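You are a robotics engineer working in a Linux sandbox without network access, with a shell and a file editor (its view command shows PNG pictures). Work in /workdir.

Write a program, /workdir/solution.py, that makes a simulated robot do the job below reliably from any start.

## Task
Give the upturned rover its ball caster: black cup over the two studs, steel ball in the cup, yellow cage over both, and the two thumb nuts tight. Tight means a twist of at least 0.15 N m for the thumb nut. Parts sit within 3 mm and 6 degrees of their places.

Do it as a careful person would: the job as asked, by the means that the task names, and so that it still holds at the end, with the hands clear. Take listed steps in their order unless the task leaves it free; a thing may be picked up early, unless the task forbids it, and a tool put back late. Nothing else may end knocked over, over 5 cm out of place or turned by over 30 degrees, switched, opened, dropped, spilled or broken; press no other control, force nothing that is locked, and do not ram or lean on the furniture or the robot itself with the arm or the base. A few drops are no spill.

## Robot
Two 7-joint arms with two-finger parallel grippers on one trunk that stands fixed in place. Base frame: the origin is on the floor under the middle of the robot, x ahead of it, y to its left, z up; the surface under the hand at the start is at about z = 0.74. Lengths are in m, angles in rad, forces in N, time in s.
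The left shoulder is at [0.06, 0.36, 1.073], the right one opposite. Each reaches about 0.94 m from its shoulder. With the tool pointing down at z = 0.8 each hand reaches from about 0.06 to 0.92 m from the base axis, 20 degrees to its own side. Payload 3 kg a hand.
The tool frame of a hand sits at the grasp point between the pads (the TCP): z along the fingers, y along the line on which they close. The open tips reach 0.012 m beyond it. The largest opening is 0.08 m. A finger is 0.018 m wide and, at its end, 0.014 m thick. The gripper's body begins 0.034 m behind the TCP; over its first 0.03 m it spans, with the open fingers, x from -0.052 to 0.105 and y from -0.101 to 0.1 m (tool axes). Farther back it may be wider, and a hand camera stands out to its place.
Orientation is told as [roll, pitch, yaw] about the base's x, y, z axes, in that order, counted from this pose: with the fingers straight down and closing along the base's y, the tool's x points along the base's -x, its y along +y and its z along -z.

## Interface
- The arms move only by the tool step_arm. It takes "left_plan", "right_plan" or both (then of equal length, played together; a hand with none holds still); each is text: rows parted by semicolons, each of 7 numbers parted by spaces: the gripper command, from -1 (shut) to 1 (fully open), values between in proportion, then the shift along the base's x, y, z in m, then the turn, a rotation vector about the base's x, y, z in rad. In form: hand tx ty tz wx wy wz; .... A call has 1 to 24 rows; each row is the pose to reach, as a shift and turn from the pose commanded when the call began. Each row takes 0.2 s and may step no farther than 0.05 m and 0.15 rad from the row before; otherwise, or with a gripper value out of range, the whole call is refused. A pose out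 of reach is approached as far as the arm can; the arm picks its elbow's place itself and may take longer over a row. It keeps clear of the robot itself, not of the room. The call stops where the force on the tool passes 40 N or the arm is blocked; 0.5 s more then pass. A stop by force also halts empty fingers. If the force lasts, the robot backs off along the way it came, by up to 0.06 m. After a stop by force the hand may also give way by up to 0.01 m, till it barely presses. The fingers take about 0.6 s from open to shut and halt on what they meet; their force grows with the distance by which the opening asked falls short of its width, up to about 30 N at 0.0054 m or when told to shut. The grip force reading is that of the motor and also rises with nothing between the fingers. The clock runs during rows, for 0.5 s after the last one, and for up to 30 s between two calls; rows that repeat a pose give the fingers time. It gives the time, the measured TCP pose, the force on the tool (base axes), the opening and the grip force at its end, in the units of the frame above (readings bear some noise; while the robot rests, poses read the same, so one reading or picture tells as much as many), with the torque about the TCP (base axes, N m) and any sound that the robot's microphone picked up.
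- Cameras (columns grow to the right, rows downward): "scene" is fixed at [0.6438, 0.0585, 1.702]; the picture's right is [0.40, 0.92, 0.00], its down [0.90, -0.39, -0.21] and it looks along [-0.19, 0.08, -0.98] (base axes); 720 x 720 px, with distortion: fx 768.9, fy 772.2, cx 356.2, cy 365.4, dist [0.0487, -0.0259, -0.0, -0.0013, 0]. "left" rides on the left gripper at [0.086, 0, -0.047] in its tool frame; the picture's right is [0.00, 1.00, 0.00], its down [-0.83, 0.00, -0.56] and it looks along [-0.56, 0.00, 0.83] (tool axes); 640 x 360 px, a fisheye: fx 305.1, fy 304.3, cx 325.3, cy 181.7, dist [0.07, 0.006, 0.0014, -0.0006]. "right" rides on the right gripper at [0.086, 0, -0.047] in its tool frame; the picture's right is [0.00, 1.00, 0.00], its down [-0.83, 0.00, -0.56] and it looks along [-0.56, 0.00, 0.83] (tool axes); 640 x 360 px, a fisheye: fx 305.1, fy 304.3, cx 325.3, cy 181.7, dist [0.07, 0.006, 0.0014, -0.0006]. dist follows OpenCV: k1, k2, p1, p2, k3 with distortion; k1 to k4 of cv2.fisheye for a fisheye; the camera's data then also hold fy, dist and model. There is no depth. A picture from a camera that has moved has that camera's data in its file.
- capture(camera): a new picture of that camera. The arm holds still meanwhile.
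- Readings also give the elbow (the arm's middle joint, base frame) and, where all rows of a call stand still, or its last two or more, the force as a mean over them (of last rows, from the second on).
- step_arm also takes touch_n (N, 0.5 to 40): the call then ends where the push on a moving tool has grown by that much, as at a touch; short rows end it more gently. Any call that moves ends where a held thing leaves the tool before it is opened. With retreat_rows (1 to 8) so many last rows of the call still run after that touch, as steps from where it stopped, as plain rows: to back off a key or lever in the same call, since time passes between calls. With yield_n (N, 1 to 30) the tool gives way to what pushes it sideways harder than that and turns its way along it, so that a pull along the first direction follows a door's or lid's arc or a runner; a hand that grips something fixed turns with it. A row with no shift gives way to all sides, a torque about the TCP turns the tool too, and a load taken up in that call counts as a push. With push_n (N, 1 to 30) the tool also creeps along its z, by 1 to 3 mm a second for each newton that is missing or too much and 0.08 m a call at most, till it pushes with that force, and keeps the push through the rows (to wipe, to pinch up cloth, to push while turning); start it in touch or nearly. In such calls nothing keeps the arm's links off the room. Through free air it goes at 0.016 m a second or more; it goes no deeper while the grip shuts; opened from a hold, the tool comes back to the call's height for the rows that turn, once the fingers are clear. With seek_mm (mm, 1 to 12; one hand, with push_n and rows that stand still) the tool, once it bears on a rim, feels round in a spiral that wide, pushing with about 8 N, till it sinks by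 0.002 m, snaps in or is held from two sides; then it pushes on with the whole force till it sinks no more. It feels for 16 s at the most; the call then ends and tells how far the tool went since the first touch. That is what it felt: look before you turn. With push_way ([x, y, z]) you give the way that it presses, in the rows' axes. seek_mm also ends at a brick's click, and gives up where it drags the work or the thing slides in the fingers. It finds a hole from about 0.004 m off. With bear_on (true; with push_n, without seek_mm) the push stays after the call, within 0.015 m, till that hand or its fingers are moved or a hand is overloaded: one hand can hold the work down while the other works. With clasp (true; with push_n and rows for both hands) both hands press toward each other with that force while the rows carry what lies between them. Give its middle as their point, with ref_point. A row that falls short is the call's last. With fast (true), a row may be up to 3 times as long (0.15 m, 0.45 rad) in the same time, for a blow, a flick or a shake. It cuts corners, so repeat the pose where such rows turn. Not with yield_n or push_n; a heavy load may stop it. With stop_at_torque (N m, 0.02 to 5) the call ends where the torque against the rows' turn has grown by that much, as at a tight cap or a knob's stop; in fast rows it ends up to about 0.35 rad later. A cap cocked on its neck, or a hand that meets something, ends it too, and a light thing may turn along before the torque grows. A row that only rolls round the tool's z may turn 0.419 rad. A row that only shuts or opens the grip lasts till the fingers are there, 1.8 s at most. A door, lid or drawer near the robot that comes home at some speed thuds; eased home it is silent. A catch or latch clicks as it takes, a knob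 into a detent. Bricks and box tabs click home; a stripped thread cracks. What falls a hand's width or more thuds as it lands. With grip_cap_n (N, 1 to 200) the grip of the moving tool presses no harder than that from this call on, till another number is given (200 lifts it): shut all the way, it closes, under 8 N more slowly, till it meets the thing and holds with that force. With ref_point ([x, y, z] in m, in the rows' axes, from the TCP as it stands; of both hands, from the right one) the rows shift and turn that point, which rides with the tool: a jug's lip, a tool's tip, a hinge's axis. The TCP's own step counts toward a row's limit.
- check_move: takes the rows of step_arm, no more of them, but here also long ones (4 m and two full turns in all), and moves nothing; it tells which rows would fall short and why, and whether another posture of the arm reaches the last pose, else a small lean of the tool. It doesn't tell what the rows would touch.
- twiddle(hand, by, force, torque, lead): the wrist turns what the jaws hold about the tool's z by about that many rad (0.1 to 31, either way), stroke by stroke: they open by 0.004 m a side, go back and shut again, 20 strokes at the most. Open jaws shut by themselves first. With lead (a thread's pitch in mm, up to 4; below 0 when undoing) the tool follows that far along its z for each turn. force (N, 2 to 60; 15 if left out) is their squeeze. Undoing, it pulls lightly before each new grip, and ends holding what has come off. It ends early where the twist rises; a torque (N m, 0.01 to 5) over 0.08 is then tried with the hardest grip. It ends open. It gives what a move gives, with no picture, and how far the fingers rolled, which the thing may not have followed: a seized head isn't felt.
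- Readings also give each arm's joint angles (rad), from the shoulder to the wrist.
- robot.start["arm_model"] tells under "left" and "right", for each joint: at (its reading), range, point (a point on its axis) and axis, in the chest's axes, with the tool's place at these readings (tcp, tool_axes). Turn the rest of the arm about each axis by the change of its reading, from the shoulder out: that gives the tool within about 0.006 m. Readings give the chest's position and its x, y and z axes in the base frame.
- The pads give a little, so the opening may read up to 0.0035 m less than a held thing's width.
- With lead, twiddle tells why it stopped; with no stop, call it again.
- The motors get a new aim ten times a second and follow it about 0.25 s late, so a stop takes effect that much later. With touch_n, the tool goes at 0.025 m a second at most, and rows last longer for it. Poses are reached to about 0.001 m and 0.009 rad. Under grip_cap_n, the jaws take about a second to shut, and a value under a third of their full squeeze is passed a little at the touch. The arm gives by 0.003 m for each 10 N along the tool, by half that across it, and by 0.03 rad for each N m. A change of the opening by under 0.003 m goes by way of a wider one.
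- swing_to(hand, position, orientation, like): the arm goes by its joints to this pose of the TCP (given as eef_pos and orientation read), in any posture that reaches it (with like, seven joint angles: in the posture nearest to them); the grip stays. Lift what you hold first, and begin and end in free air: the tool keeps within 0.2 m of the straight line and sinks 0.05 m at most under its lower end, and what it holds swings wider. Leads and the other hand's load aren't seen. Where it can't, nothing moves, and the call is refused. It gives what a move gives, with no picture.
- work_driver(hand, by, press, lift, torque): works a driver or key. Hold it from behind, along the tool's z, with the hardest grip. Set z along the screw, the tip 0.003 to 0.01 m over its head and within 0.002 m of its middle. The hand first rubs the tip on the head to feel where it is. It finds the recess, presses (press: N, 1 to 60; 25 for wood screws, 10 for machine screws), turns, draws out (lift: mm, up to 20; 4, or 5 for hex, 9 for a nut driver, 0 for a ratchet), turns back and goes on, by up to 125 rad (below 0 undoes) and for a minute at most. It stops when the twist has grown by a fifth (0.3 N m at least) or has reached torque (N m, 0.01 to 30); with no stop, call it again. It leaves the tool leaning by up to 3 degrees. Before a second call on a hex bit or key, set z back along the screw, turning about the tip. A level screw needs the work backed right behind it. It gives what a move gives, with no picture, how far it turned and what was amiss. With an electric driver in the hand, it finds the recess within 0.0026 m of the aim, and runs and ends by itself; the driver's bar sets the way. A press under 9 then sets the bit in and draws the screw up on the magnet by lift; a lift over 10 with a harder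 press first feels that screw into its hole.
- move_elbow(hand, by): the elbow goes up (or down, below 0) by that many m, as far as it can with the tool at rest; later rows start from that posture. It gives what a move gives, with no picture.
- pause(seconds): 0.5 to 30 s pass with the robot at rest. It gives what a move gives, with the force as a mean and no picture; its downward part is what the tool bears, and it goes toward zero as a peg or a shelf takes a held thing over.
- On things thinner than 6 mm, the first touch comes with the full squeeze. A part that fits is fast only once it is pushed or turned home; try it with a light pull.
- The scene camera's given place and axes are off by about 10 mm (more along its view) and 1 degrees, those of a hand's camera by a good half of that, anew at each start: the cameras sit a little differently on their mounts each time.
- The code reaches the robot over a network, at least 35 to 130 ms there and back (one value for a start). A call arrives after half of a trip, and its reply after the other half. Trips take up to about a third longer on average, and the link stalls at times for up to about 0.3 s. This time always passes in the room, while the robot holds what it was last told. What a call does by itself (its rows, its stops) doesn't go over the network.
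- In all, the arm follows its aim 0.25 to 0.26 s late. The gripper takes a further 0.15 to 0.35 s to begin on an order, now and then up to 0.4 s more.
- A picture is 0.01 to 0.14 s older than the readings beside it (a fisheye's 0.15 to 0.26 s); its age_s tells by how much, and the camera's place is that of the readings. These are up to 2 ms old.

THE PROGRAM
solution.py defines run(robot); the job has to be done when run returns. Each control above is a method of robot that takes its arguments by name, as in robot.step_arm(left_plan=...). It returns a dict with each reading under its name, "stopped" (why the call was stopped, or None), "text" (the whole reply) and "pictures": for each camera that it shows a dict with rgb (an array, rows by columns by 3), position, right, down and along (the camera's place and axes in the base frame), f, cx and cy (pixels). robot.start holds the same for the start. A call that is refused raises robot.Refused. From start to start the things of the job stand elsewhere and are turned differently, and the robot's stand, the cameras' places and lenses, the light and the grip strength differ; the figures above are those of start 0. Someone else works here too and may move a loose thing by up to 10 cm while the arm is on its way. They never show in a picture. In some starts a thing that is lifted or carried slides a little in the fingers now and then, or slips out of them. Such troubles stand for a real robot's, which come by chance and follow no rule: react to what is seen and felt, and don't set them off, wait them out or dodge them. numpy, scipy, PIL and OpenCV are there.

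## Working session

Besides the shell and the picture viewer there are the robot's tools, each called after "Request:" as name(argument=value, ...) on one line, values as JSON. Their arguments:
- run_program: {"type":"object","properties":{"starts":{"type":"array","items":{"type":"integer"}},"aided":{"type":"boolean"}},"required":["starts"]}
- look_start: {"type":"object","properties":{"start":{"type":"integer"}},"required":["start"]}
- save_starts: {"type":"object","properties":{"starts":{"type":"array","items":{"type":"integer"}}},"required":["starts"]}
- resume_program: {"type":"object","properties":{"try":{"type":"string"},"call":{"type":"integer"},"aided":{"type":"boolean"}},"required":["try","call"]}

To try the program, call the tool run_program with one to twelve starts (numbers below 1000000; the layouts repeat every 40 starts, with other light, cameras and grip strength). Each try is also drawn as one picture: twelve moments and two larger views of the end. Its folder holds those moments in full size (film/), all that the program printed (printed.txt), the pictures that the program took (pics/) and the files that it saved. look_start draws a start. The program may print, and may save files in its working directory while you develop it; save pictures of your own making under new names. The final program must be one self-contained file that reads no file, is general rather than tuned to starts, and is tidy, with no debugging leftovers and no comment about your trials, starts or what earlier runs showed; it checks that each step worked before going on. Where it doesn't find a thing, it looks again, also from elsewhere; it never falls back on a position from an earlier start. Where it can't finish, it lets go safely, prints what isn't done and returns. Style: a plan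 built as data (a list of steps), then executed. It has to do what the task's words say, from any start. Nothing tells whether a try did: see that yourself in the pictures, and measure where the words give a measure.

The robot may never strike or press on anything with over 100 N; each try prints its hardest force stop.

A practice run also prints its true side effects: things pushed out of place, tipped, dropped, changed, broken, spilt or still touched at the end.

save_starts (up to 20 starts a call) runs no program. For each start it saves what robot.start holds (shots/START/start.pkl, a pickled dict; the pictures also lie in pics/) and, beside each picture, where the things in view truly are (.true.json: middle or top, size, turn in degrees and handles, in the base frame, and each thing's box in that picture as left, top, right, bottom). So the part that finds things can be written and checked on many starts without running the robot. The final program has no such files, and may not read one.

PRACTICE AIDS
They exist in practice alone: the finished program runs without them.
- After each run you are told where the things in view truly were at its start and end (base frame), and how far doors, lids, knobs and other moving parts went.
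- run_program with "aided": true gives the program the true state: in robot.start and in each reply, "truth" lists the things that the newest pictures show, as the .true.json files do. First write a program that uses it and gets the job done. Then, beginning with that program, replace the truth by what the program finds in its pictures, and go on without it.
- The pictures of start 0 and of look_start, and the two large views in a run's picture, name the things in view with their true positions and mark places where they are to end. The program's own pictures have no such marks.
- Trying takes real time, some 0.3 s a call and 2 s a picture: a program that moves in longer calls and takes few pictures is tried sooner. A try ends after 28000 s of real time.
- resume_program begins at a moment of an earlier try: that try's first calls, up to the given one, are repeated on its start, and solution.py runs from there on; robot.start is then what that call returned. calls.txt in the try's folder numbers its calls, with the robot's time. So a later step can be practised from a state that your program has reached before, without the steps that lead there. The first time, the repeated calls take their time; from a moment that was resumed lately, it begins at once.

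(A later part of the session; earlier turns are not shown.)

Request:
run_program(starts=[1047,1048,1049,1050,1051,1052,1053,1054,1055,1056,1057,1058])

```text
start 1047: the program ran to its end; ended at 696 s after 405 calls; force stops 0; side effects: none; picture: runs/055_start1047/film.png
truly, at the start (base frame, m): upturned rover middle [0.73, -0.039, 0.787], turned -92.0 degrees; caster cup middle [0.694, 0.36, 0.757], turned 113.0 degrees; steel ball middle [0.689, 0.227, 0.758], turned 87.0 degrees; caster cage middle [0.617, 0.314, 0.763], turned -84.0 degrees; thumb nut middle [0.656, 0.092, 0.746], turned 98.0 degrees; thumb nut middle [0.591, 0.07, 0.746], turned 169.0 degrees; caster parts board middle [0.682, 0.301, 0.745], turned -83.0 degrees; nine-hole beam middle [0.86, -0.26, 0.745], turned -28.0 degrees; model wheel middle [0.894, -0.1, 0.755], turned -58.0 degrees; wheels tray middle [0.92, -0.1, 0.76], turned -90.0 degrees; model wheel middle [0.946, -0.16, 0.755], turned -62.0 degrees; thirty-six-tooth gear middle [0.89, -0.34, 0.743], turned -90.0 degrees; model wheel middle [0.946, -0.04, 0.755], turned -52.0 degrees; thirty-six-tooth gear middle [0.88, 0.061, 0.747], turned -78.0 degrees
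truly, at the end (base frame, m): upturned rover middle [0.732, -0.049, 0.787], turned -92.0 degrees; caster cup middle [0.676, -0.048, 0.802], turned -91.0 degrees; steel ball middle [0.676, -0.048, 0.822], turned 99.0 degrees; caster cage middle [0.676, -0.048, 0.814], turned -91.0 degrees; thumb nut middle [0.678, 0.004, 0.808], turned -27.0 degrees; thumb nut middle [0.675, -0.1, 0.808], turned -127.0 degrees
truly, parts that move: main mouse second button slides from 0 (shut) to 1 (open) mm: -0 at the start, -0 to -0 on the way, -0 at the end; main mouse wheel turns from 0 (shut) to 360 (open) degrees: -0 at the start, -0 to -0 on the way, -0 at the end; main mouse main button slides from 0 (shut) to 1 (open) mm: -0 at the start, -0 to -0 on the way, -0 at the end; tower power button slides from 0 (shut) to 2 (open) mm: -0 at the start, -0 to -0 on the way, -0 at the end
find the rover and the parts
put the cup over the studs
put the ball in the cup
put the cage over both
put the first nut on its stud
  the nut is not where it was
tighten the first nut
  the first nut holds against 0.33 N m, -0.1 mm above the cage
put the second nut on its stud
tighten the second nut
  the second nut holds against 0.35 N m, 0.1 mm above the cage
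let go
leave the rover where it stood
take the hands away
The caster is fitted and both nuts are tight.

start 1048: the program ran to its end; ended at 605 s after 347 calls; force stops 0; side effects: none; picture: runs/055_start1048/film.png
truly, at the start (base frame, m): upturned rover middle [0.662, -0.184, 0.787], turned 110.0 degrees; caster cup middle [0.668, 0.194, 0.757], turned -101.0 degrees; steel ball middle [0.758, 0.139, 0.753], turned 58.0 degrees; caster cage middle [0.598, 0.2, 0.763], turned -90.0 degrees; thumb nut middle [0.528, 0.224, 0.746], turned 151.0 degrees; thumb nut middle [0.757, -0.019, 0.746], turned -92.0 degrees; eject button middle [0.791, 0.471, 1.014], slid to -0.0 (shut 0.0, open 0.002); caster parts board middle [0.64, 0.16, 0.745], turned -90.0 degrees; programming lead plug middle [0.781, 0.569, 0.968], turned -90.0 degrees; disc tray middle [0.858, 0.532, 1.036], slid to 0.0 (shut 0.0, open 0.14); nine-hole beam middle [0.81, -0.36, 0.745], turned -28.0 degrees; tower power button middle [0.791, 0.53, 0.854], slid to -0.0 (shut 0.0, open 0.002); memory stick middle [0.784, 0.334, 0.744], turned -70.0 degrees; main mouse middle [0.666, 0.524, 0.761], turned -48.0 degrees; model wheel middle [0.844, -0.2, 0.755], turned -58.0 degrees; main mouse second button middle [0.696, 0.531, 0.767], slid to -0.0 (shut 0.0, open 0.001)
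truly, at the end (base frame, m): upturned rover middle [0.663, -0.186, 0.787], turned 109.0 degrees; caster cup middle [0.716, -0.167, 0.802], turned -71.0 degrees; steel ball middle [0.716, -0.167, 0.822], turned 66.0 degrees; caster cage middle [0.716, -0.167, 0.814], turned 109.0 degrees; thumb nut middle [0.7, -0.118, 0.808], turned -110.0 degrees; thumb nut middle [0.733, -0.217, 0.808], turned -20.0 degrees; main mouse middle [0.666, 0.524, 0.761], turned -48.0 degrees; hard mouse pad middle [0.637, 0.543, 0.741], turned -87.0 degrees
truly, parts that move: eject button slides from 0 (shut) to 2 (open) mm: -0 at the start, -0 to -0 on the way, -0 at the end; disc tray slides from 0 (shut) to 140 (open) mm: 0 at the start, 0 to 0 on the way, 0 at the end; tower power button slides from 0 (shut) to 2 (open) mm: -0 at the start, -0 to -0 on the way, -0 at the end; main mouse second button slides from 0 (shut) to 1 (open) mm: -0 at the start, -0 to -0 on the way, -0 at the end; main mouse wheel turns from 0 (shut) to 360 (open) degrees: -0 at the start, -0 to -0 on the way, -0 at the end; main mouse main button slides from 0 (shut) to 1 (open) mm: -0 at the start, -0 to -0 on the way, -0 at the end
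find the rover and the parts
put the cup over the studs
put the ball in the cup
put the cage over both
put the first nut on its stud
  the hand touched something beside the nut; choosing another grasp
tighten the first nut
  the first nut holds against 0.34 N m, 0.1 mm above the cage
put the second nut on its stud
tighten the second nut
  the second nut holds against 0.30 N m, -0.0 mm above the cage
let go
leave the rover where it stood
take the hands away
The caster is fitted and both nuts are tight.

start 1049: the program ran to its end; ended at 889 s after 517 calls; force stops 0; side effects: none; picture: runs/055_start1049/film.png
truly, at the start (base frame, m): upturned rover middle [0.745, -0.165, 0.787], turned 45.0 degrees; caster cup middle [0.774, 0.16, 0.757], turned 99.0 degrees; steel ball middle [0.695, 0.004, 0.753], turned -171.0 degrees; caster cage middle [0.698, 0.2, 0.763], turned -90.0 degrees; thumb nut middle [0.874, 0.146, 0.746], turned -75.0 degrees; thumb nut middle [0.614, 0.097, 0.746], turned 71.0 degrees; caster parts board middle [0.74, 0.16, 0.745], turned -90.0 degrees; eject button middle [0.891, 0.471, 1.014], slid to -0.0 (shut 0.0, open 0.002)
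truly, at the end (base frame, m): upturned rover middle [0.736, -0.178, 0.787], turned 36.0 degrees; caster cup middle [0.77, -0.223, 0.802], turned -144.0 degrees; steel ball middle [0.77, -0.223, 0.822], turned -136.0 degrees; caster cage middle [0.77, -0.223, 0.814], turned -144.0 degrees; thumb nut middle [0.811, -0.193, 0.808], turned -44.0 degrees; thumb nut middle [0.727, -0.254, 0.808], turned 88.0 degrees
truly, parts that move: eject button slides from 0 (shut) to 2 (open) mm: -0 at the start, -0 to -0 on the way, -0 at the end; main mouse second button slides from 0 (shut) to 1 (open) mm: -0 at the start, -0 to -0 on the way, -0 at the end; main mouse wheel turns from 0 (shut) to 360 (open) degrees: -0 at the start, -0 to -0 on the way, -0 at the end; main mouse main button slides from 0 (shut) to 1 (open) mm: -0 at the start, -0 to -0 on the way, -0 at the end; tower power button slides from 0 (shut) to 2 (open) mm: -0 at the start, -0 to -0 on the way, -0 at the end
find the rover and the parts
put the cup over the studs
  the cup slipped out
put the ball in the cup
put the cage over both
put the first nut on its stud
tighten the first nut
  row 1 steps farther than a row can; nothing moved
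  the first nut holds against 0.25 N m, -0.1 mm above the cage
put the second nut on its stud
tighten the second nut
  the second nut holds against 0.22 N m, 0.1 mm above the cage
let go
leave the rover where it stood
take the hands away
The caster is fitted and both nuts are tight.

start 1050: the program ran to its end; ended at 629 s after 367 calls; force stops 0; side effects: none; picture: runs/055_start1050/film.png
truly, at the start (base frame, m): upturned rover middle [0.69, -0.197, 0.787], turned 92.0 degrees; caster cup middle [0.688, 0.159, 0.757], turned -90.0 degrees; steel ball middle [0.543, -0.055, 0.753], turned 116.0 degrees; caster cage middle [0.598, 0.159, 0.763], turned -90.0 degrees; thumb nut middle [0.547, -0.187, 0.746], turned -111.0 degrees; thumb nut middle [0.65, -0.058, 0.746], turned 118.0 degrees; caster parts board middle [0.64, 0.119, 0.745], turned -90.0 degrees; eject button middle [0.791, 0.421, 1.014], slid to -0.0 (shut 0.0, open 0.002); fifteen-hole beam middle [0.828, 0.184, 0.749], turned -88.0 degrees; forty-tooth gear middle [0.83, 0.029, 0.747], turned -126.0 degrees; memory stick middle [0.784, 0.284, 0.744], turned -70.0 degrees; eleven-hole beam middle [0.856, 0.19, 0.749], turned -91.0 degrees; beams tray middle [0.87, 0.19, 0.76], turned -90.0 degrees; twenty-four-tooth gear middle [0.83, -0.03, 0.747], turned -50.0 degrees; thirteen-hole beam middle [0.884, 0.199, 0.749], turned -91.0 degrees; gears tray middle [0.86, -0.03, 0.76], turned -90.0 degrees
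truly, at the end (base frame, m): upturned rover middle [0.69, -0.198, 0.787], turned 92.0 degrees; caster cup middle [0.746, -0.195, 0.802], turned -87.0 degrees; steel ball middle [0.746, -0.195, 0.822], turned -78.0 degrees; caster cage middle [0.746, -0.195, 0.814], turned -87.0 degrees; thumb nut middle [0.748, -0.247, 0.808], turned -41.0 degrees; thumb nut middle [0.744, -0.143, 0.808], turned -172.0 degrees; hard mouse pad middle [0.637, 0.493, 0.741], turned -87.0 degrees; main mouse middle [0.666, 0.474, 0.761], turned -48.0 degrees; main mouse second button middle [0.696, 0.481, 0.767], slid to -0.0 (shut 0.0, open 0.001)
truly, parts that move: eject button slides from 0 (shut) to 2 (open) mm: -0 at the start, -0 to -0 on the way, -0 at the end; main mouse main button slides from 0 (shut) to 1 (open) mm: -0 at the start, -0 to -0 on the way, -0 at the end; main mouse wheel turns from 0 (shut) to 360 (open) degrees: -0 at the start, -0 to -0 on the way, -0 at the end; main mouse second button slides from 0 (shut) to 1 (open) mm: -0 at the start, -0 to -0 on the way, -0 at the end
find the rover and the parts
put the cup over the studs
put the ball in the cup
put the cage over both
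put the first nut on its stud
tighten the first nut
  the first nut holds against 0.31 N m, 0.0 mm above the cage
put the second nut on its stud
tighten the second nut
  the second nut holds against 0.34 N m, -0.1 mm above the cage
let go
leave the rover where it stood
take the hands away
The caster is fitted and both nuts are tight.

start 1051: the program ran to its end; ended at 683 s after 383 calls; force stops 0; side effects: none; picture: runs/055_start1051/film.png
truly, at the start (base frame, m): upturned rover middle [0.65, -0.131, 0.787], turned -52.0 degrees; caster cup middle [0.688, 0.2, 0.757], turned -90.0 degrees; steel ball middle [0.766, 0.266, 0.753], turned -70.0 degrees; caster cage middle [0.622, 0.162, 0.763], turned 86.0 degrees; thumb nut middle [0.522, 0.121, 0.746], turned -148.0 degrees; thumb nut middle [0.775, 0.166, 0.746], turned 7.0 degrees; caster parts board middle [0.64, 0.16, 0.745], turned -90.0 degrees; model wheel middle [0.844, -0.2, 0.755], turned -58.0 degrees; memory stick middle [0.784, 0.334, 0.744], turned -70.0 degrees; nine-hole beam middle [0.81, -0.36, 0.745], turned -28.0 degrees; wheels tray middle [0.87, -0.2, 0.76], turned -90.0 degrees; fifteen-hole beam middle [0.828, 0.234, 0.749], turned -88.0 degrees; thirty-six-tooth gear middle [0.83, -0.039, 0.747], turned -78.0 degrees; model wheel middle [0.896, -0.26, 0.755], turned -62.0 degrees; model wheel middle [0.896, -0.14, 0.755], turned -52.0 degrees; eleven-hole beam middle [0.856, 0.24, 0.749], turned -91.0 degrees
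truly, at the end (base frame, m): upturned rover middle [0.647, -0.13, 0.787], turned -55.0 degrees; caster cup middle [0.601, -0.163, 0.802], turned -54.0 degrees; steel ball middle [0.601, -0.163, 0.822], turned -64.0 degrees; caster cage middle [0.601, -0.164, 0.814], turned -54.0 degrees; thumb nut middle [0.571, -0.121, 0.808], turned 141.0 degrees; thumb nut middle [0.631, -0.205, 0.808], turned 66.0 degrees; main mouse middle [0.666, 0.524, 0.761], turned -48.0 degrees; hard mouse pad middle [0.637, 0.543, 0.741], turned -87.0 degrees
truly, parts that move: main mouse second button slides from 0 (shut) to 1 (open) mm: -0 at the start, -0 to -0 on the way, -0 at the end; tower power button slides from 0 (shut) to 2 (open) mm: -0 at the start, -0 to -0 on the way, -0 at the end
find the rover and the parts
put the cup over the studs
put the ball in the cup
put the cage over both
put the first nut on its stud
tighten the first nut
  the first nut holds against 0.27 N m, 0.1 mm above the cage
put the second nut on its stud
  the hand touched something beside the nut; choosing another grasp
  the hand touched something on its way down to the nut; choosing another grasp
tighten the second nut
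  the second nut holds against 0.28 N m, 0.1 mm above the cage
let go
leave the rover where it stood
take the hands away
The caster is fitted and both nuts are tight.

start 1052: the program ran to its end; ended at 828 s after 439 calls; force stops 0; side effects: none; picture: runs/055_start1052/film.png
truly, at the start (base frame, m): upturned rover middle [0.834, -0.15, 0.787], turned 98.0 degrees; caster cup middle [0.859, 0.225, 0.757], turned -85.0 degrees; steel ball middle [0.729, 0.137, 0.762], turned 15.0 degrees; caster cage middle [0.77, 0.217, 0.763], turned -85.0 degrees; thumb nut middle [0.809, 0.124, 0.751], turned 31.0 degrees; thumb nut middle [0.796, 0.006, 0.746], turned -21.0 degrees; caster parts board middle [0.815, 0.181, 0.745], turned -85.0 degrees
truly, at the end (base frame, m): upturned rover middle [0.82, -0.155, 0.787], turned 97.0 degrees; caster cup middle [0.876, -0.147, 0.802], turned 98.0 degrees; steel ball middle [0.876, -0.147, 0.822], turned -24.0 degrees; caster cage middle [0.876, -0.147, 0.814], turned -82.0 degrees; thumb nut middle [0.87, -0.096, 0.808], turned -162.0 degrees; thumb nut middle [0.883, -0.199, 0.808], turned 112.0 degrees
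truly, parts that move: main mouse second button slides from 0 (shut) to 1 (open) mm: -0 at the start, -0 to -0 on the way, -0 at the end
find the rover and the parts
put the cup over the studs
put the ball in the cup
put the cage over both
put the first nut on its stud
tighten the first nut
  the first nut holds against 0.36 N m, 0.1 mm above the cage
put the second nut on its stud
tighten the second nut
  the second nut holds against 0.27 N m, 0.1 mm above the cage
let go
leave the rover where it stood
take the hands away
The caster is fitted and both nuts are tight.

start 1053: the program ran to its end; ended at 744 s after 417 calls; force stops 0; side effects: none; picture: runs/055_start1053/film.png
truly, at the start (base frame, m): upturned rover middle [0.725, -0.155, 0.787], turned -92.0 degrees; caster cup middle [0.783, 0.108, 0.757], turned -96.0 degrees; steel ball middle [0.787, 0.031, 0.758], turned 130.0 degrees; caster cage middle [0.694, 0.142, 0.763], turned -90.0 degrees; thumb nut middle [0.688, -0.005, 0.751], turned -118.0 degrees; thumb nut middle [0.606, 0.082, 0.746], turned -153.0 degrees; nine-hole beam middle [0.86, -0.36, 0.745], turned -28.0 degrees; caster parts board middle [0.736, 0.102, 0.745], turned -90.0 degrees; model wheel middle [0.894, -0.2, 0.755], turned -58.0 degrees; thirty-six-tooth gear middle [0.89, -0.44, 0.743], turned -90.0 degrees; wheels tray middle [0.92, -0.2, 0.76], turned -90.0 degrees; model wheel middle [0.946, -0.26, 0.755], turned -62.0 degrees
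truly, at the end (base frame, m): upturned rover middle [0.725, -0.155, 0.787], turned -92.0 degrees; caster cup middle [0.668, -0.153, 0.802], turned -92.0 degrees; steel ball middle [0.668, -0.153, 0.822], turned 166.0 degrees; caster cage middle [0.669, -0.153, 0.814], turned -92.0 degrees; thumb nut middle [0.671, -0.101, 0.808], turned -148.0 degrees; thumb nut middle [0.666, -0.205, 0.808], turned 153.0 degrees
truly, parts that move: tower power button slides from 0 (shut) to 2 (open) mm: -0 at the start, -0 to -0 on the way, -0 at the end; main mouse second button slides from 0 (shut) to 1 (open) mm: -0 at the start, -0 to -0 on the way, -0 at the end
find the rover and the parts
put the cup over the studs
  the cup is not where it was
put the ball in the cup
put the cage over both
put the first nut on its stud
tighten the first nut
  the first nut holds against 0.26 N m, -0.1 mm above the cage
put the second nut on its stud
tighten the second nut
  the second nut holds against 0.29 N m, -0.0 mm above the cage
let go
leave the rover where it stood
take the hands away
The caster is fitted and both nuts are tight.

start 1054: the program ran to its end; ended at 2612 s after 1333 calls; force stops 0; side effects: none; picture: runs/055_start1054/film.png
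truly, at the start (base frame, m): upturned rover middle [0.793, -0.176, 0.787], turned 4.0 degrees; caster cup middle [0.838, 0.25, 0.757], turned -90.0 degrees; steel ball middle [0.736, -0.019, 0.753], turned -38.0 degrees; caster cage middle [0.757, 0.241, 0.763], turned -90.0 degrees; thumb nut middle [0.854, -0.047, 0.746], turned 48.0 degrees; thumb nut middle [0.668, 0.041, 0.746], turned 36.0 degrees; caster parts board middle [0.79, 0.21, 0.745], turned -90.0 degrees; forty-tooth gear middle [0.98, 0.129, 0.747], turned -126.0 degrees; twenty-four-tooth gear middle [0.98, 0.07, 0.747], turned -50.0 degrees
truly, at the end (base frame, m): upturned rover middle [0.791, -0.186, 0.787], turned 6.0 degrees; caster cup middle [0.797, -0.241, 0.802], turned 6.0 degrees; steel ball middle [0.797, -0.241, 0.822], turned 129.0 degrees; caster cage middle [0.797, -0.242, 0.814], turned 6.0 degrees; thumb nut middle [0.745, -0.247, 0.808], turned -121.0 degrees; thumb nut middle [0.848, -0.236, 0.808], turned 67.0 degrees
truly, parts that move: generator crank turns from 0 (shut) to 360 (open) degrees: -0 at the start, -0 to -0 on the way, -0 at the end; top drawer slides from 0 (shut) to 380 (open) mm: 0 at the start, 0 to 0 on the way, 0 at the end; eject button slides from 0 (shut) to 2 (open) mm: -0 at the start, -0 to -0 on the way, -0 at the end; main mouse second button slides from 0 (shut) to 1 (open) mm: -0 at the start, -0 to -0 on the way, -0 at the end; main mouse wheel turns from 0 (shut) to 360 (open) degrees: -0 at the start, -0 to -0 on the way, -0 at the end; main mouse main button slides from 0 (shut) to 1 (open) mm: -0 at the start, -0 to -0 on the way, -0 at the end; tower power button slides from 0 (shut) to 2 (open) mm: -0 at the start, -0 to -0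 on the way, -0 at the end
find the rover and the parts
put the cup over the studs
put the ball in the cup
put the cage over both
  the cage slipped out
put the first nut on its stud
tighten the first nut
  the first nut holds against 0.26 N m, 0.0 mm above the cage
put the second nut on its stud
  the nut slipped out
tighten the second nut
  the nut turns without getting tight
  the nut turns without getting tight
  the nut turns without getting tight
  the nut turns without getting tight
  the nut turns without getting tight
  the nut turns without getting tight
  the nut turns without getting tight
  the nut turns without getting tight
  the nut turns without getting tight
  the nut turns without getting tight
let go
leave the rover where it stood
take the hands away
Not done: tighten the second nut

start 1055: the program ran to its end; ended at 586 s after 341 calls; force stops 0; side effects: none; picture: runs/055_start1055/film.png
truly, at the start (base frame, m): upturned rover middle [0.635, -0.131, 0.787], turned 135.0 degrees; caster cup middle [0.688, 0.2, 0.757], turned -90.0 degrees; steel ball middle [0.755, 0.256, 0.753], turned -10.0 degrees; caster cage middle [0.612, 0.147, 0.763], turned -85.0 degrees; thumb nut middle [0.773, 0.209, 0.746], turned -171.0 degrees; thumb nut middle [0.523, 0.155, 0.746], turned 54.0 degrees; programming lead plug middle [0.782, 0.569, 0.968], turned -90.0 degrees; disc tray middle [0.858, 0.532, 1.036], slid to 0.0 (shut 0.0, open 0.14); tower power button middle [0.791, 0.53, 0.854], slid to -0.0 (shut 0.0, open 0.002); caster parts board middle [0.64, 0.16, 0.745], turned -90.0 degrees; memory stick middle [0.784, 0.334, 0.744], turned -70.0 degrees; main mouse middle [0.666, 0.524, 0.761], turned -48.0 degrees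; model wheel middle [0.844, -0.2, 0.755], turned -58.0 degrees; nine-hole beam middle [0.81, -0.36, 0.745], turned -28.0 degrees; main mouse second button middle [0.696, 0.531, 0.767], slid to -0.0 (shut 0.0, open 0.001); main mouse wheel middle [0.687, 0.543, 0.767], turned to -0.0 degrees (shut 0.0, open 360.0)
truly, at the end (base frame, m): upturned rover middle [0.637, -0.131, 0.787], turned 133.0 degrees; caster cup middle [0.677, -0.092, 0.802], turned 134.0 degrees; steel ball middle [0.677, -0.092, 0.822], turned -132.0 degrees; caster cage middle [0.677, -0.092, 0.814], turned 134.0 degrees; thumb nut middle [0.641, -0.055, 0.808], turned 152.0 degrees; thumb nut middle [0.713, -0.13, 0.808], turned 153.0 degrees; main mouse middle [0.666, 0.524, 0.761], turned -48.0 degrees; hard mouse pad middle [0.637, 0.543, 0.741], turned -87.0 degrees
truly, parts that move: disc tray slides from 0 (shut) to 140 (open) mm: 0 at the start, 0 to 0 on the way, 0 at the end; tower power button slides from 0 (shut) to 2 (open) mm: -0 at the start, -0 to -0 on the way, -0 at the end; main mouse second button slides from 0 (shut) to 1 (open) mm: -0 at the start, -0 to -0 on the way, -0 at the end; main mouse wheel turns from 0 (shut) to 360 (open) degrees: -0 at the start, -0 to -0 on the way, -0 at the end
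find the rover and the parts
put the cup over the studs
put the ball in the cup
put the cage over both
put the first nut on its stud
tighten the first nut
  the first nut holds against 0.28 N m, -0.1 mm above the cage
put the second nut on its stud
tighten the second nut
  the second nut holds against 0.26 N m, -0.1 mm above the cage
let go
leave the rover where it stood
take the hands away
The caster is fitted and both nuts are tight.

start 1056: the program ran to its end; ended at 739 s after 432 calls; force stops 0; side effects: none; picture: runs/055_start1056/film.png
truly, at the start (base frame, m): upturned rover middle [0.632, -0.167, 0.787], turned 100.0 degrees; caster cup middle [0.755, 0.224, 0.752], turned 87.0 degrees; steel ball middle [0.504, 0.207, 0.753], turned -43.0 degrees; caster cage middle [0.651, 0.233, 0.763], turned 4.0 degrees; thumb nut middle [0.588, -0.013, 0.746], turned 121.0 degrees; thumb nut middle [0.652, -0.006, 0.746], turned -101.0 degrees; caster parts board middle [0.64, 0.21, 0.745], turned -90.0 degrees; nine-hole beam middle [0.81, -0.31, 0.745], turned -28.0 degrees; thirty-six-tooth gear middle [0.84, -0.39, 0.743], turned -90.0 degrees; model wheel middle [0.844, -0.15, 0.755], turned -58.0 degrees
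truly, at the end (base frame, m): upturned rover middle [0.632, -0.17, 0.787], turned 99.0 degrees; caster cup middle [0.687, -0.161, 0.802], turned 99.0 degrees; steel ball middle [0.687, -0.161, 0.822], turned 11.0 degrees; caster cage middle [0.688, -0.16, 0.814], turned 99.0 degrees; thumb nut middle [0.695, -0.213, 0.808], turned 82.0 degrees; thumb nut middle [0.679, -0.11, 0.808], turned -65.0 degrees
truly, parts that move: generator crank turns from 0 (shut) to 360 (open) degrees: -0 at the start, -0 to -0 on the way, -0 at the end; top drawer slides from 0 (shut) to 380 (open) mm: 0 at the start, 0 to 0 on the way, 0 at the end; main mouse second button slides from 0 (shut) to 1 (open) mm: -0 at the start, -0 to -0 on the way, -0 at the end; main mouse wheel turns from 0 (shut) to 360 (open) degrees: -0 at the start, -0 to -0 on the way, -0 at the end
find the rover and the parts
put the cup over the studs
put the ball in the cup
put the cage over both
put the first nut on its stud
  the nut is not where it was
tighten the first nut
  the first nut holds against 0.22 N m, 0.0 mm above the cage
put the second nut on its stud
tighten the second nut
  the second nut holds against 0.23 N m, -0.2 mm above the cage
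let go
leave the rover where it stood
take the hands away
The caster is fitted and both nuts are tight.

start 1057: the program ran to its end; ended at 669 s after 389 calls; force stops 0; side effects: none; picture: runs/055_start1057/film.png
truly, at the start (base frame, m): upturned rover middle [0.691, -0.193, 0.787], turned -76.0 degrees; caster cup middle [0.714, 0.279, 0.757], turned -93.0 degrees; steel ball middle [0.596, 0.189, 0.758], turned 175.0 degrees; caster cage middle [0.624, 0.284, 0.763], turned -93.0 degrees; thumb nut middle [0.642, 0.062, 0.746], turned -101.0 degrees; thumb nut middle [0.716, -0.003, 0.746], turned -158.0 degrees; caster parts board middle [0.664, 0.242, 0.745], turned -93.0 degrees
truly, at the end (base frame, m): upturned rover middle [0.688, -0.192, 0.787], turned -76.0 degrees; caster cup middle [0.633, -0.206, 0.802], turned -76.0 degrees; steel ball middle [0.633, -0.206, 0.822], turned -156.0 degrees; caster cage middle [0.633, -0.206, 0.814], turned -76.0 degrees; thumb nut middle [0.646, -0.256, 0.808], turned -25.0 degrees; thumb nut middle [0.621, -0.155, 0.808], turned 165.0 degrees
truly, parts that move: generator crank turns from 0 (shut) to 360 (open) degrees: -0 at the start, -0 to -0 on the way, -0 at the end; top drawer slides from 0 (shut) to 380 (open) mm: 0 at the start, 0 to 0 on the way, 0 at the end; main mouse second button slides from 0 (shut) to 1 (open) mm: -0 at the start, -0 to -0 on the way, -0 at the end; main mouse wheel turns from 0 (shut) to 360 (open) degrees: -0 at the start, -0 to -0 on the way, -0 at the end; main mouse main button slides from 0 (shut) to 1 (open) mm: -0 at the start, -0 to -0 on the way, -0 at the end; tower power button slides from 0 (shut) to 2 (open) mm: -0 at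 the start, -0 to -0 on the way, -0 at the end
find the rover and the parts
put the cup over the studs
  the cup stopped 13.4 mm from its seat; lining it up again
put the ball in the cup
put the cage over both
put the first nut on its stud
tighten the first nut
  the first nut holds against 0.29 N m, 0.0 mm above the cage
put the second nut on its stud
tighten the second nut
  the second nut holds against 0.39 N m, 0.1 mm above the cage
let go
leave the rover where it stood
take the hands away
The caster is fitted and both nuts are tight.

start 1058: the program ran to its end; ended at 617 s after 337 calls; force stops 0; side effects: none; picture: runs/055_start1058/film.png
truly, at the start (base frame, m): upturned rover middle [0.582, -0.136, 0.787], turned -157.0 degrees; caster cup middle [0.646, 0.201, 0.757], turned -91.0 degrees; steel ball middle [0.671, 0.094, 0.758], turned 148.0 degrees; caster cage middle [0.556, 0.203, 0.763], turned -91.0 degrees; thumb nut middle [0.472, 0.09, 0.746], turned 134.0 degrees; thumb nut middle [0.472, 0.281, 0.746], turned 8.0 degrees; caster parts board middle [0.598, 0.162, 0.745], turned -91.0 degrees; eject button middle [0.741, 0.471, 1.014], slid to -0.0 (shut 0.0, open 0.002); memory stick middle [0.734, 0.334, 0.744], turned -70.0 degrees; fifteen-hole beam middle [0.778, 0.234, 0.749], turned -88.0 degrees; eleven-hole beam middle [0.806, 0.24, 0.749], turned -91.0 degrees; beams tray middle [0.82, 0.24, 0.76], turned -90.0 degrees; programming lead plug middle [0.732, 0.569, 0.968], turned -90.0 degrees; tower power button middle [0.741, 0.53, 0.854], slid to -0.0 (shut 0.0, open 0.002); forty-tooth gear middle [0.78, 0.079, 0.747], turned -126.0 degrees; thirteen-hole beam middle [0.834, 0.249, 0.749], turned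 -91.0 degrees
truly, at the end (base frame, m): upturned rover middle [0.582, -0.136, 0.787], turned -158.0 degrees; caster cup middle [0.56, -0.084, 0.802], turned 23.0 degrees; steel ball middle [0.56, -0.084, 0.822], turned 8.0 degrees; caster cage middle [0.56, -0.084, 0.814], turned -157.0 degrees; thumb nut middle [0.609, -0.064, 0.808], turned 123.0 degrees; thumb nut middle [0.512, -0.104, 0.808], turned -175.0 degrees; main mouse middle [0.616, 0.524, 0.761], turned -48.0 degrees; hard mouse pad middle [0.587, 0.543, 0.741], turned -87.0 degrees; main mouse second button middle [0.646, 0.531, 0.767], slid to -0.0 (shut 0.0, open 0.001); tower power button middle [0.741, 0.53, 0.854], slid to -0.0 (shut 0.0, open 0.002)
truly, parts that move: eject button slides from 0 (shut) to 2 (open) mm: -0 at the start, -0 to -0 on the way, -0 at the end; tower power button slides from 0 (shut) to 2 (open) mm: -0 at the start, -0 to -0 on the way, -0 at the end; main mouse main button slides from 0 (shut) to 1 (open) mm: -0 at the start, -0 to -0 on the way, -0 at the end; main mouse wheel turns from 0 (shut) to 360 (open) degrees: -0 at the start, -0 to -0 on the way, -0 at the end; main mouse second button slides from 0 (shut) to 1 (open) mm: -0 at the start, -0 to -0 on the way, -0 at the end; disc tray slides from 0 (shut) to 140 (open) mm: 0 at the start, 0 to 0 on the way, 0 at the end
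find the rover and the parts
put the cup over the studs
put the ball in the cup
put the cage over both
put the first nut on its stud
tighten the first nut
  the first nut holds against 0.29 N m, -0.1 mm above the cage
put the second nut on its stud
tighten the second nut
  the second nut holds against 0.31 N m, 0.0 mm above the cage
let go
leave the rover where it stood
take the hands away
The caster is fitted and both nuts are tight.
```

```bash
cd /workdir; md5sum solution.py dev/final_055.py; ls runs | tail -15; cat runs/055_start1054/printed.txt; ls runs/055_start1054 runs/055_start1054/pics | head -150
```

```text
825086a0b5ff00df2aeda9c3d246cd50  solution.py
825086a0b5ff00df2aeda9c3d246cd50  dev/final_055.py
054_start1111
054_start1112
054_start1119
055_start1047
055_start1048
055_start1049
055_start1050
055_start1051
055_start1052
055_start1053
055_start1054
055_start1055
055_start1056
055_start1057
055_start1058
find the rover and the parts
put the cup over the studs
put the ball in the cup
put the cage over both
  the cage slipped out
put the first nut on its stud
tighten the first nut
  the first nut holds against 0.26 N m, 0.0 mm above the cage
put the second nut on its stud
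  the nut slipped out
tighten the second nut
  the nut turns without getting tight
  the nut turns without getting tight
  the nut turns without getting tight
  the nut turns without getting tight
  the nut turns without getting tight
  the nut turns without getting tight
  the nut turns without getting tight
  the nut turns without getting tight
  the nut turns without getting tight
  the nut turns without getting tight
let go
leave the rover where it stood
take the hands away
Not done: tighten the second nut
runs/055_start1054:
calls.txt
film
film.png
pics
printed.txt
solution.py

runs/055_start1054/pics:
000_left.json
000_left.png
000_right.json
000_right.png
000_scene.json
000_scene.png
003_scene.json
003_scene.png
007_right.json
007_right.png
011_right.json
011_right.png
015_right.json
015_right.png
018_right.json
018_right.png
022_right.json
022_right.png
025_right.json
025_right.png
029_right.json
029_right.png
032_right.json
032_right.png
044_right.json
044_right.png
049_left.json
049_left.png
053_left.json
053_left.png
057_left.json
057_left.png
060_left.json
060_left.png
064_left.json
064_left.png
067_left.json
067_left.png
071_left.json
071_left.png
076_left.json
076_left.png
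096_right.json
096_right.png
100_right.json
100_right.png
1051_right.json
1051_right.png
105_right.json
105_right.png
1137_right.json
1137_right.png
1226_right.json
1226_right.png
123_right.json
123_right.png
128_right.json
128_right.png
1308_right.json
1308_right.png
138_right.json
138_right.png
1395_right.json
1395_right.png
1405_right.json
1405_right.png
150_right.json
150_right.png
153_right.json
153_right.png
156_scene.json
156_scene.png
159_right.json
159_right.png
164_right.json
164_right.png
174_right.json
174_right.png
186_right.json
186_right.png
190_left.json
190_left.png
193_left.json
193_left.png
198_left.json
198_left.png
216_right.json
216_right.png
219_right.json
219_right.png
224_right.json
224_right.png
240_right.json
240_right.png
244_right.json
244_right.png
257_right.json
257_right.png
260_right.json
260_right.png
262_scene.json
262_scene.png
265_right.json
265_right.png
269_right.json
269_right.png
279_right.json
279_right.png
296_right.json
296_right.png
299_right.json
299_right.png
302_right.json
302_right.png
306_right.json
306_right.png
315_right.json
315_right.png
319_right.json
319_right.png
322_right.json
322_right.png
327_right.json
327_right.png
343_right.json
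343_right.png
348_right.json
348_right.png
357_right.json
357_right.png
373_right.json
373_right.png
454_right.json
454_right.png
457_scene.json
457_scene.png
460_right.json
460_right.png
464_right.json
464_right.png
477_right.json
```

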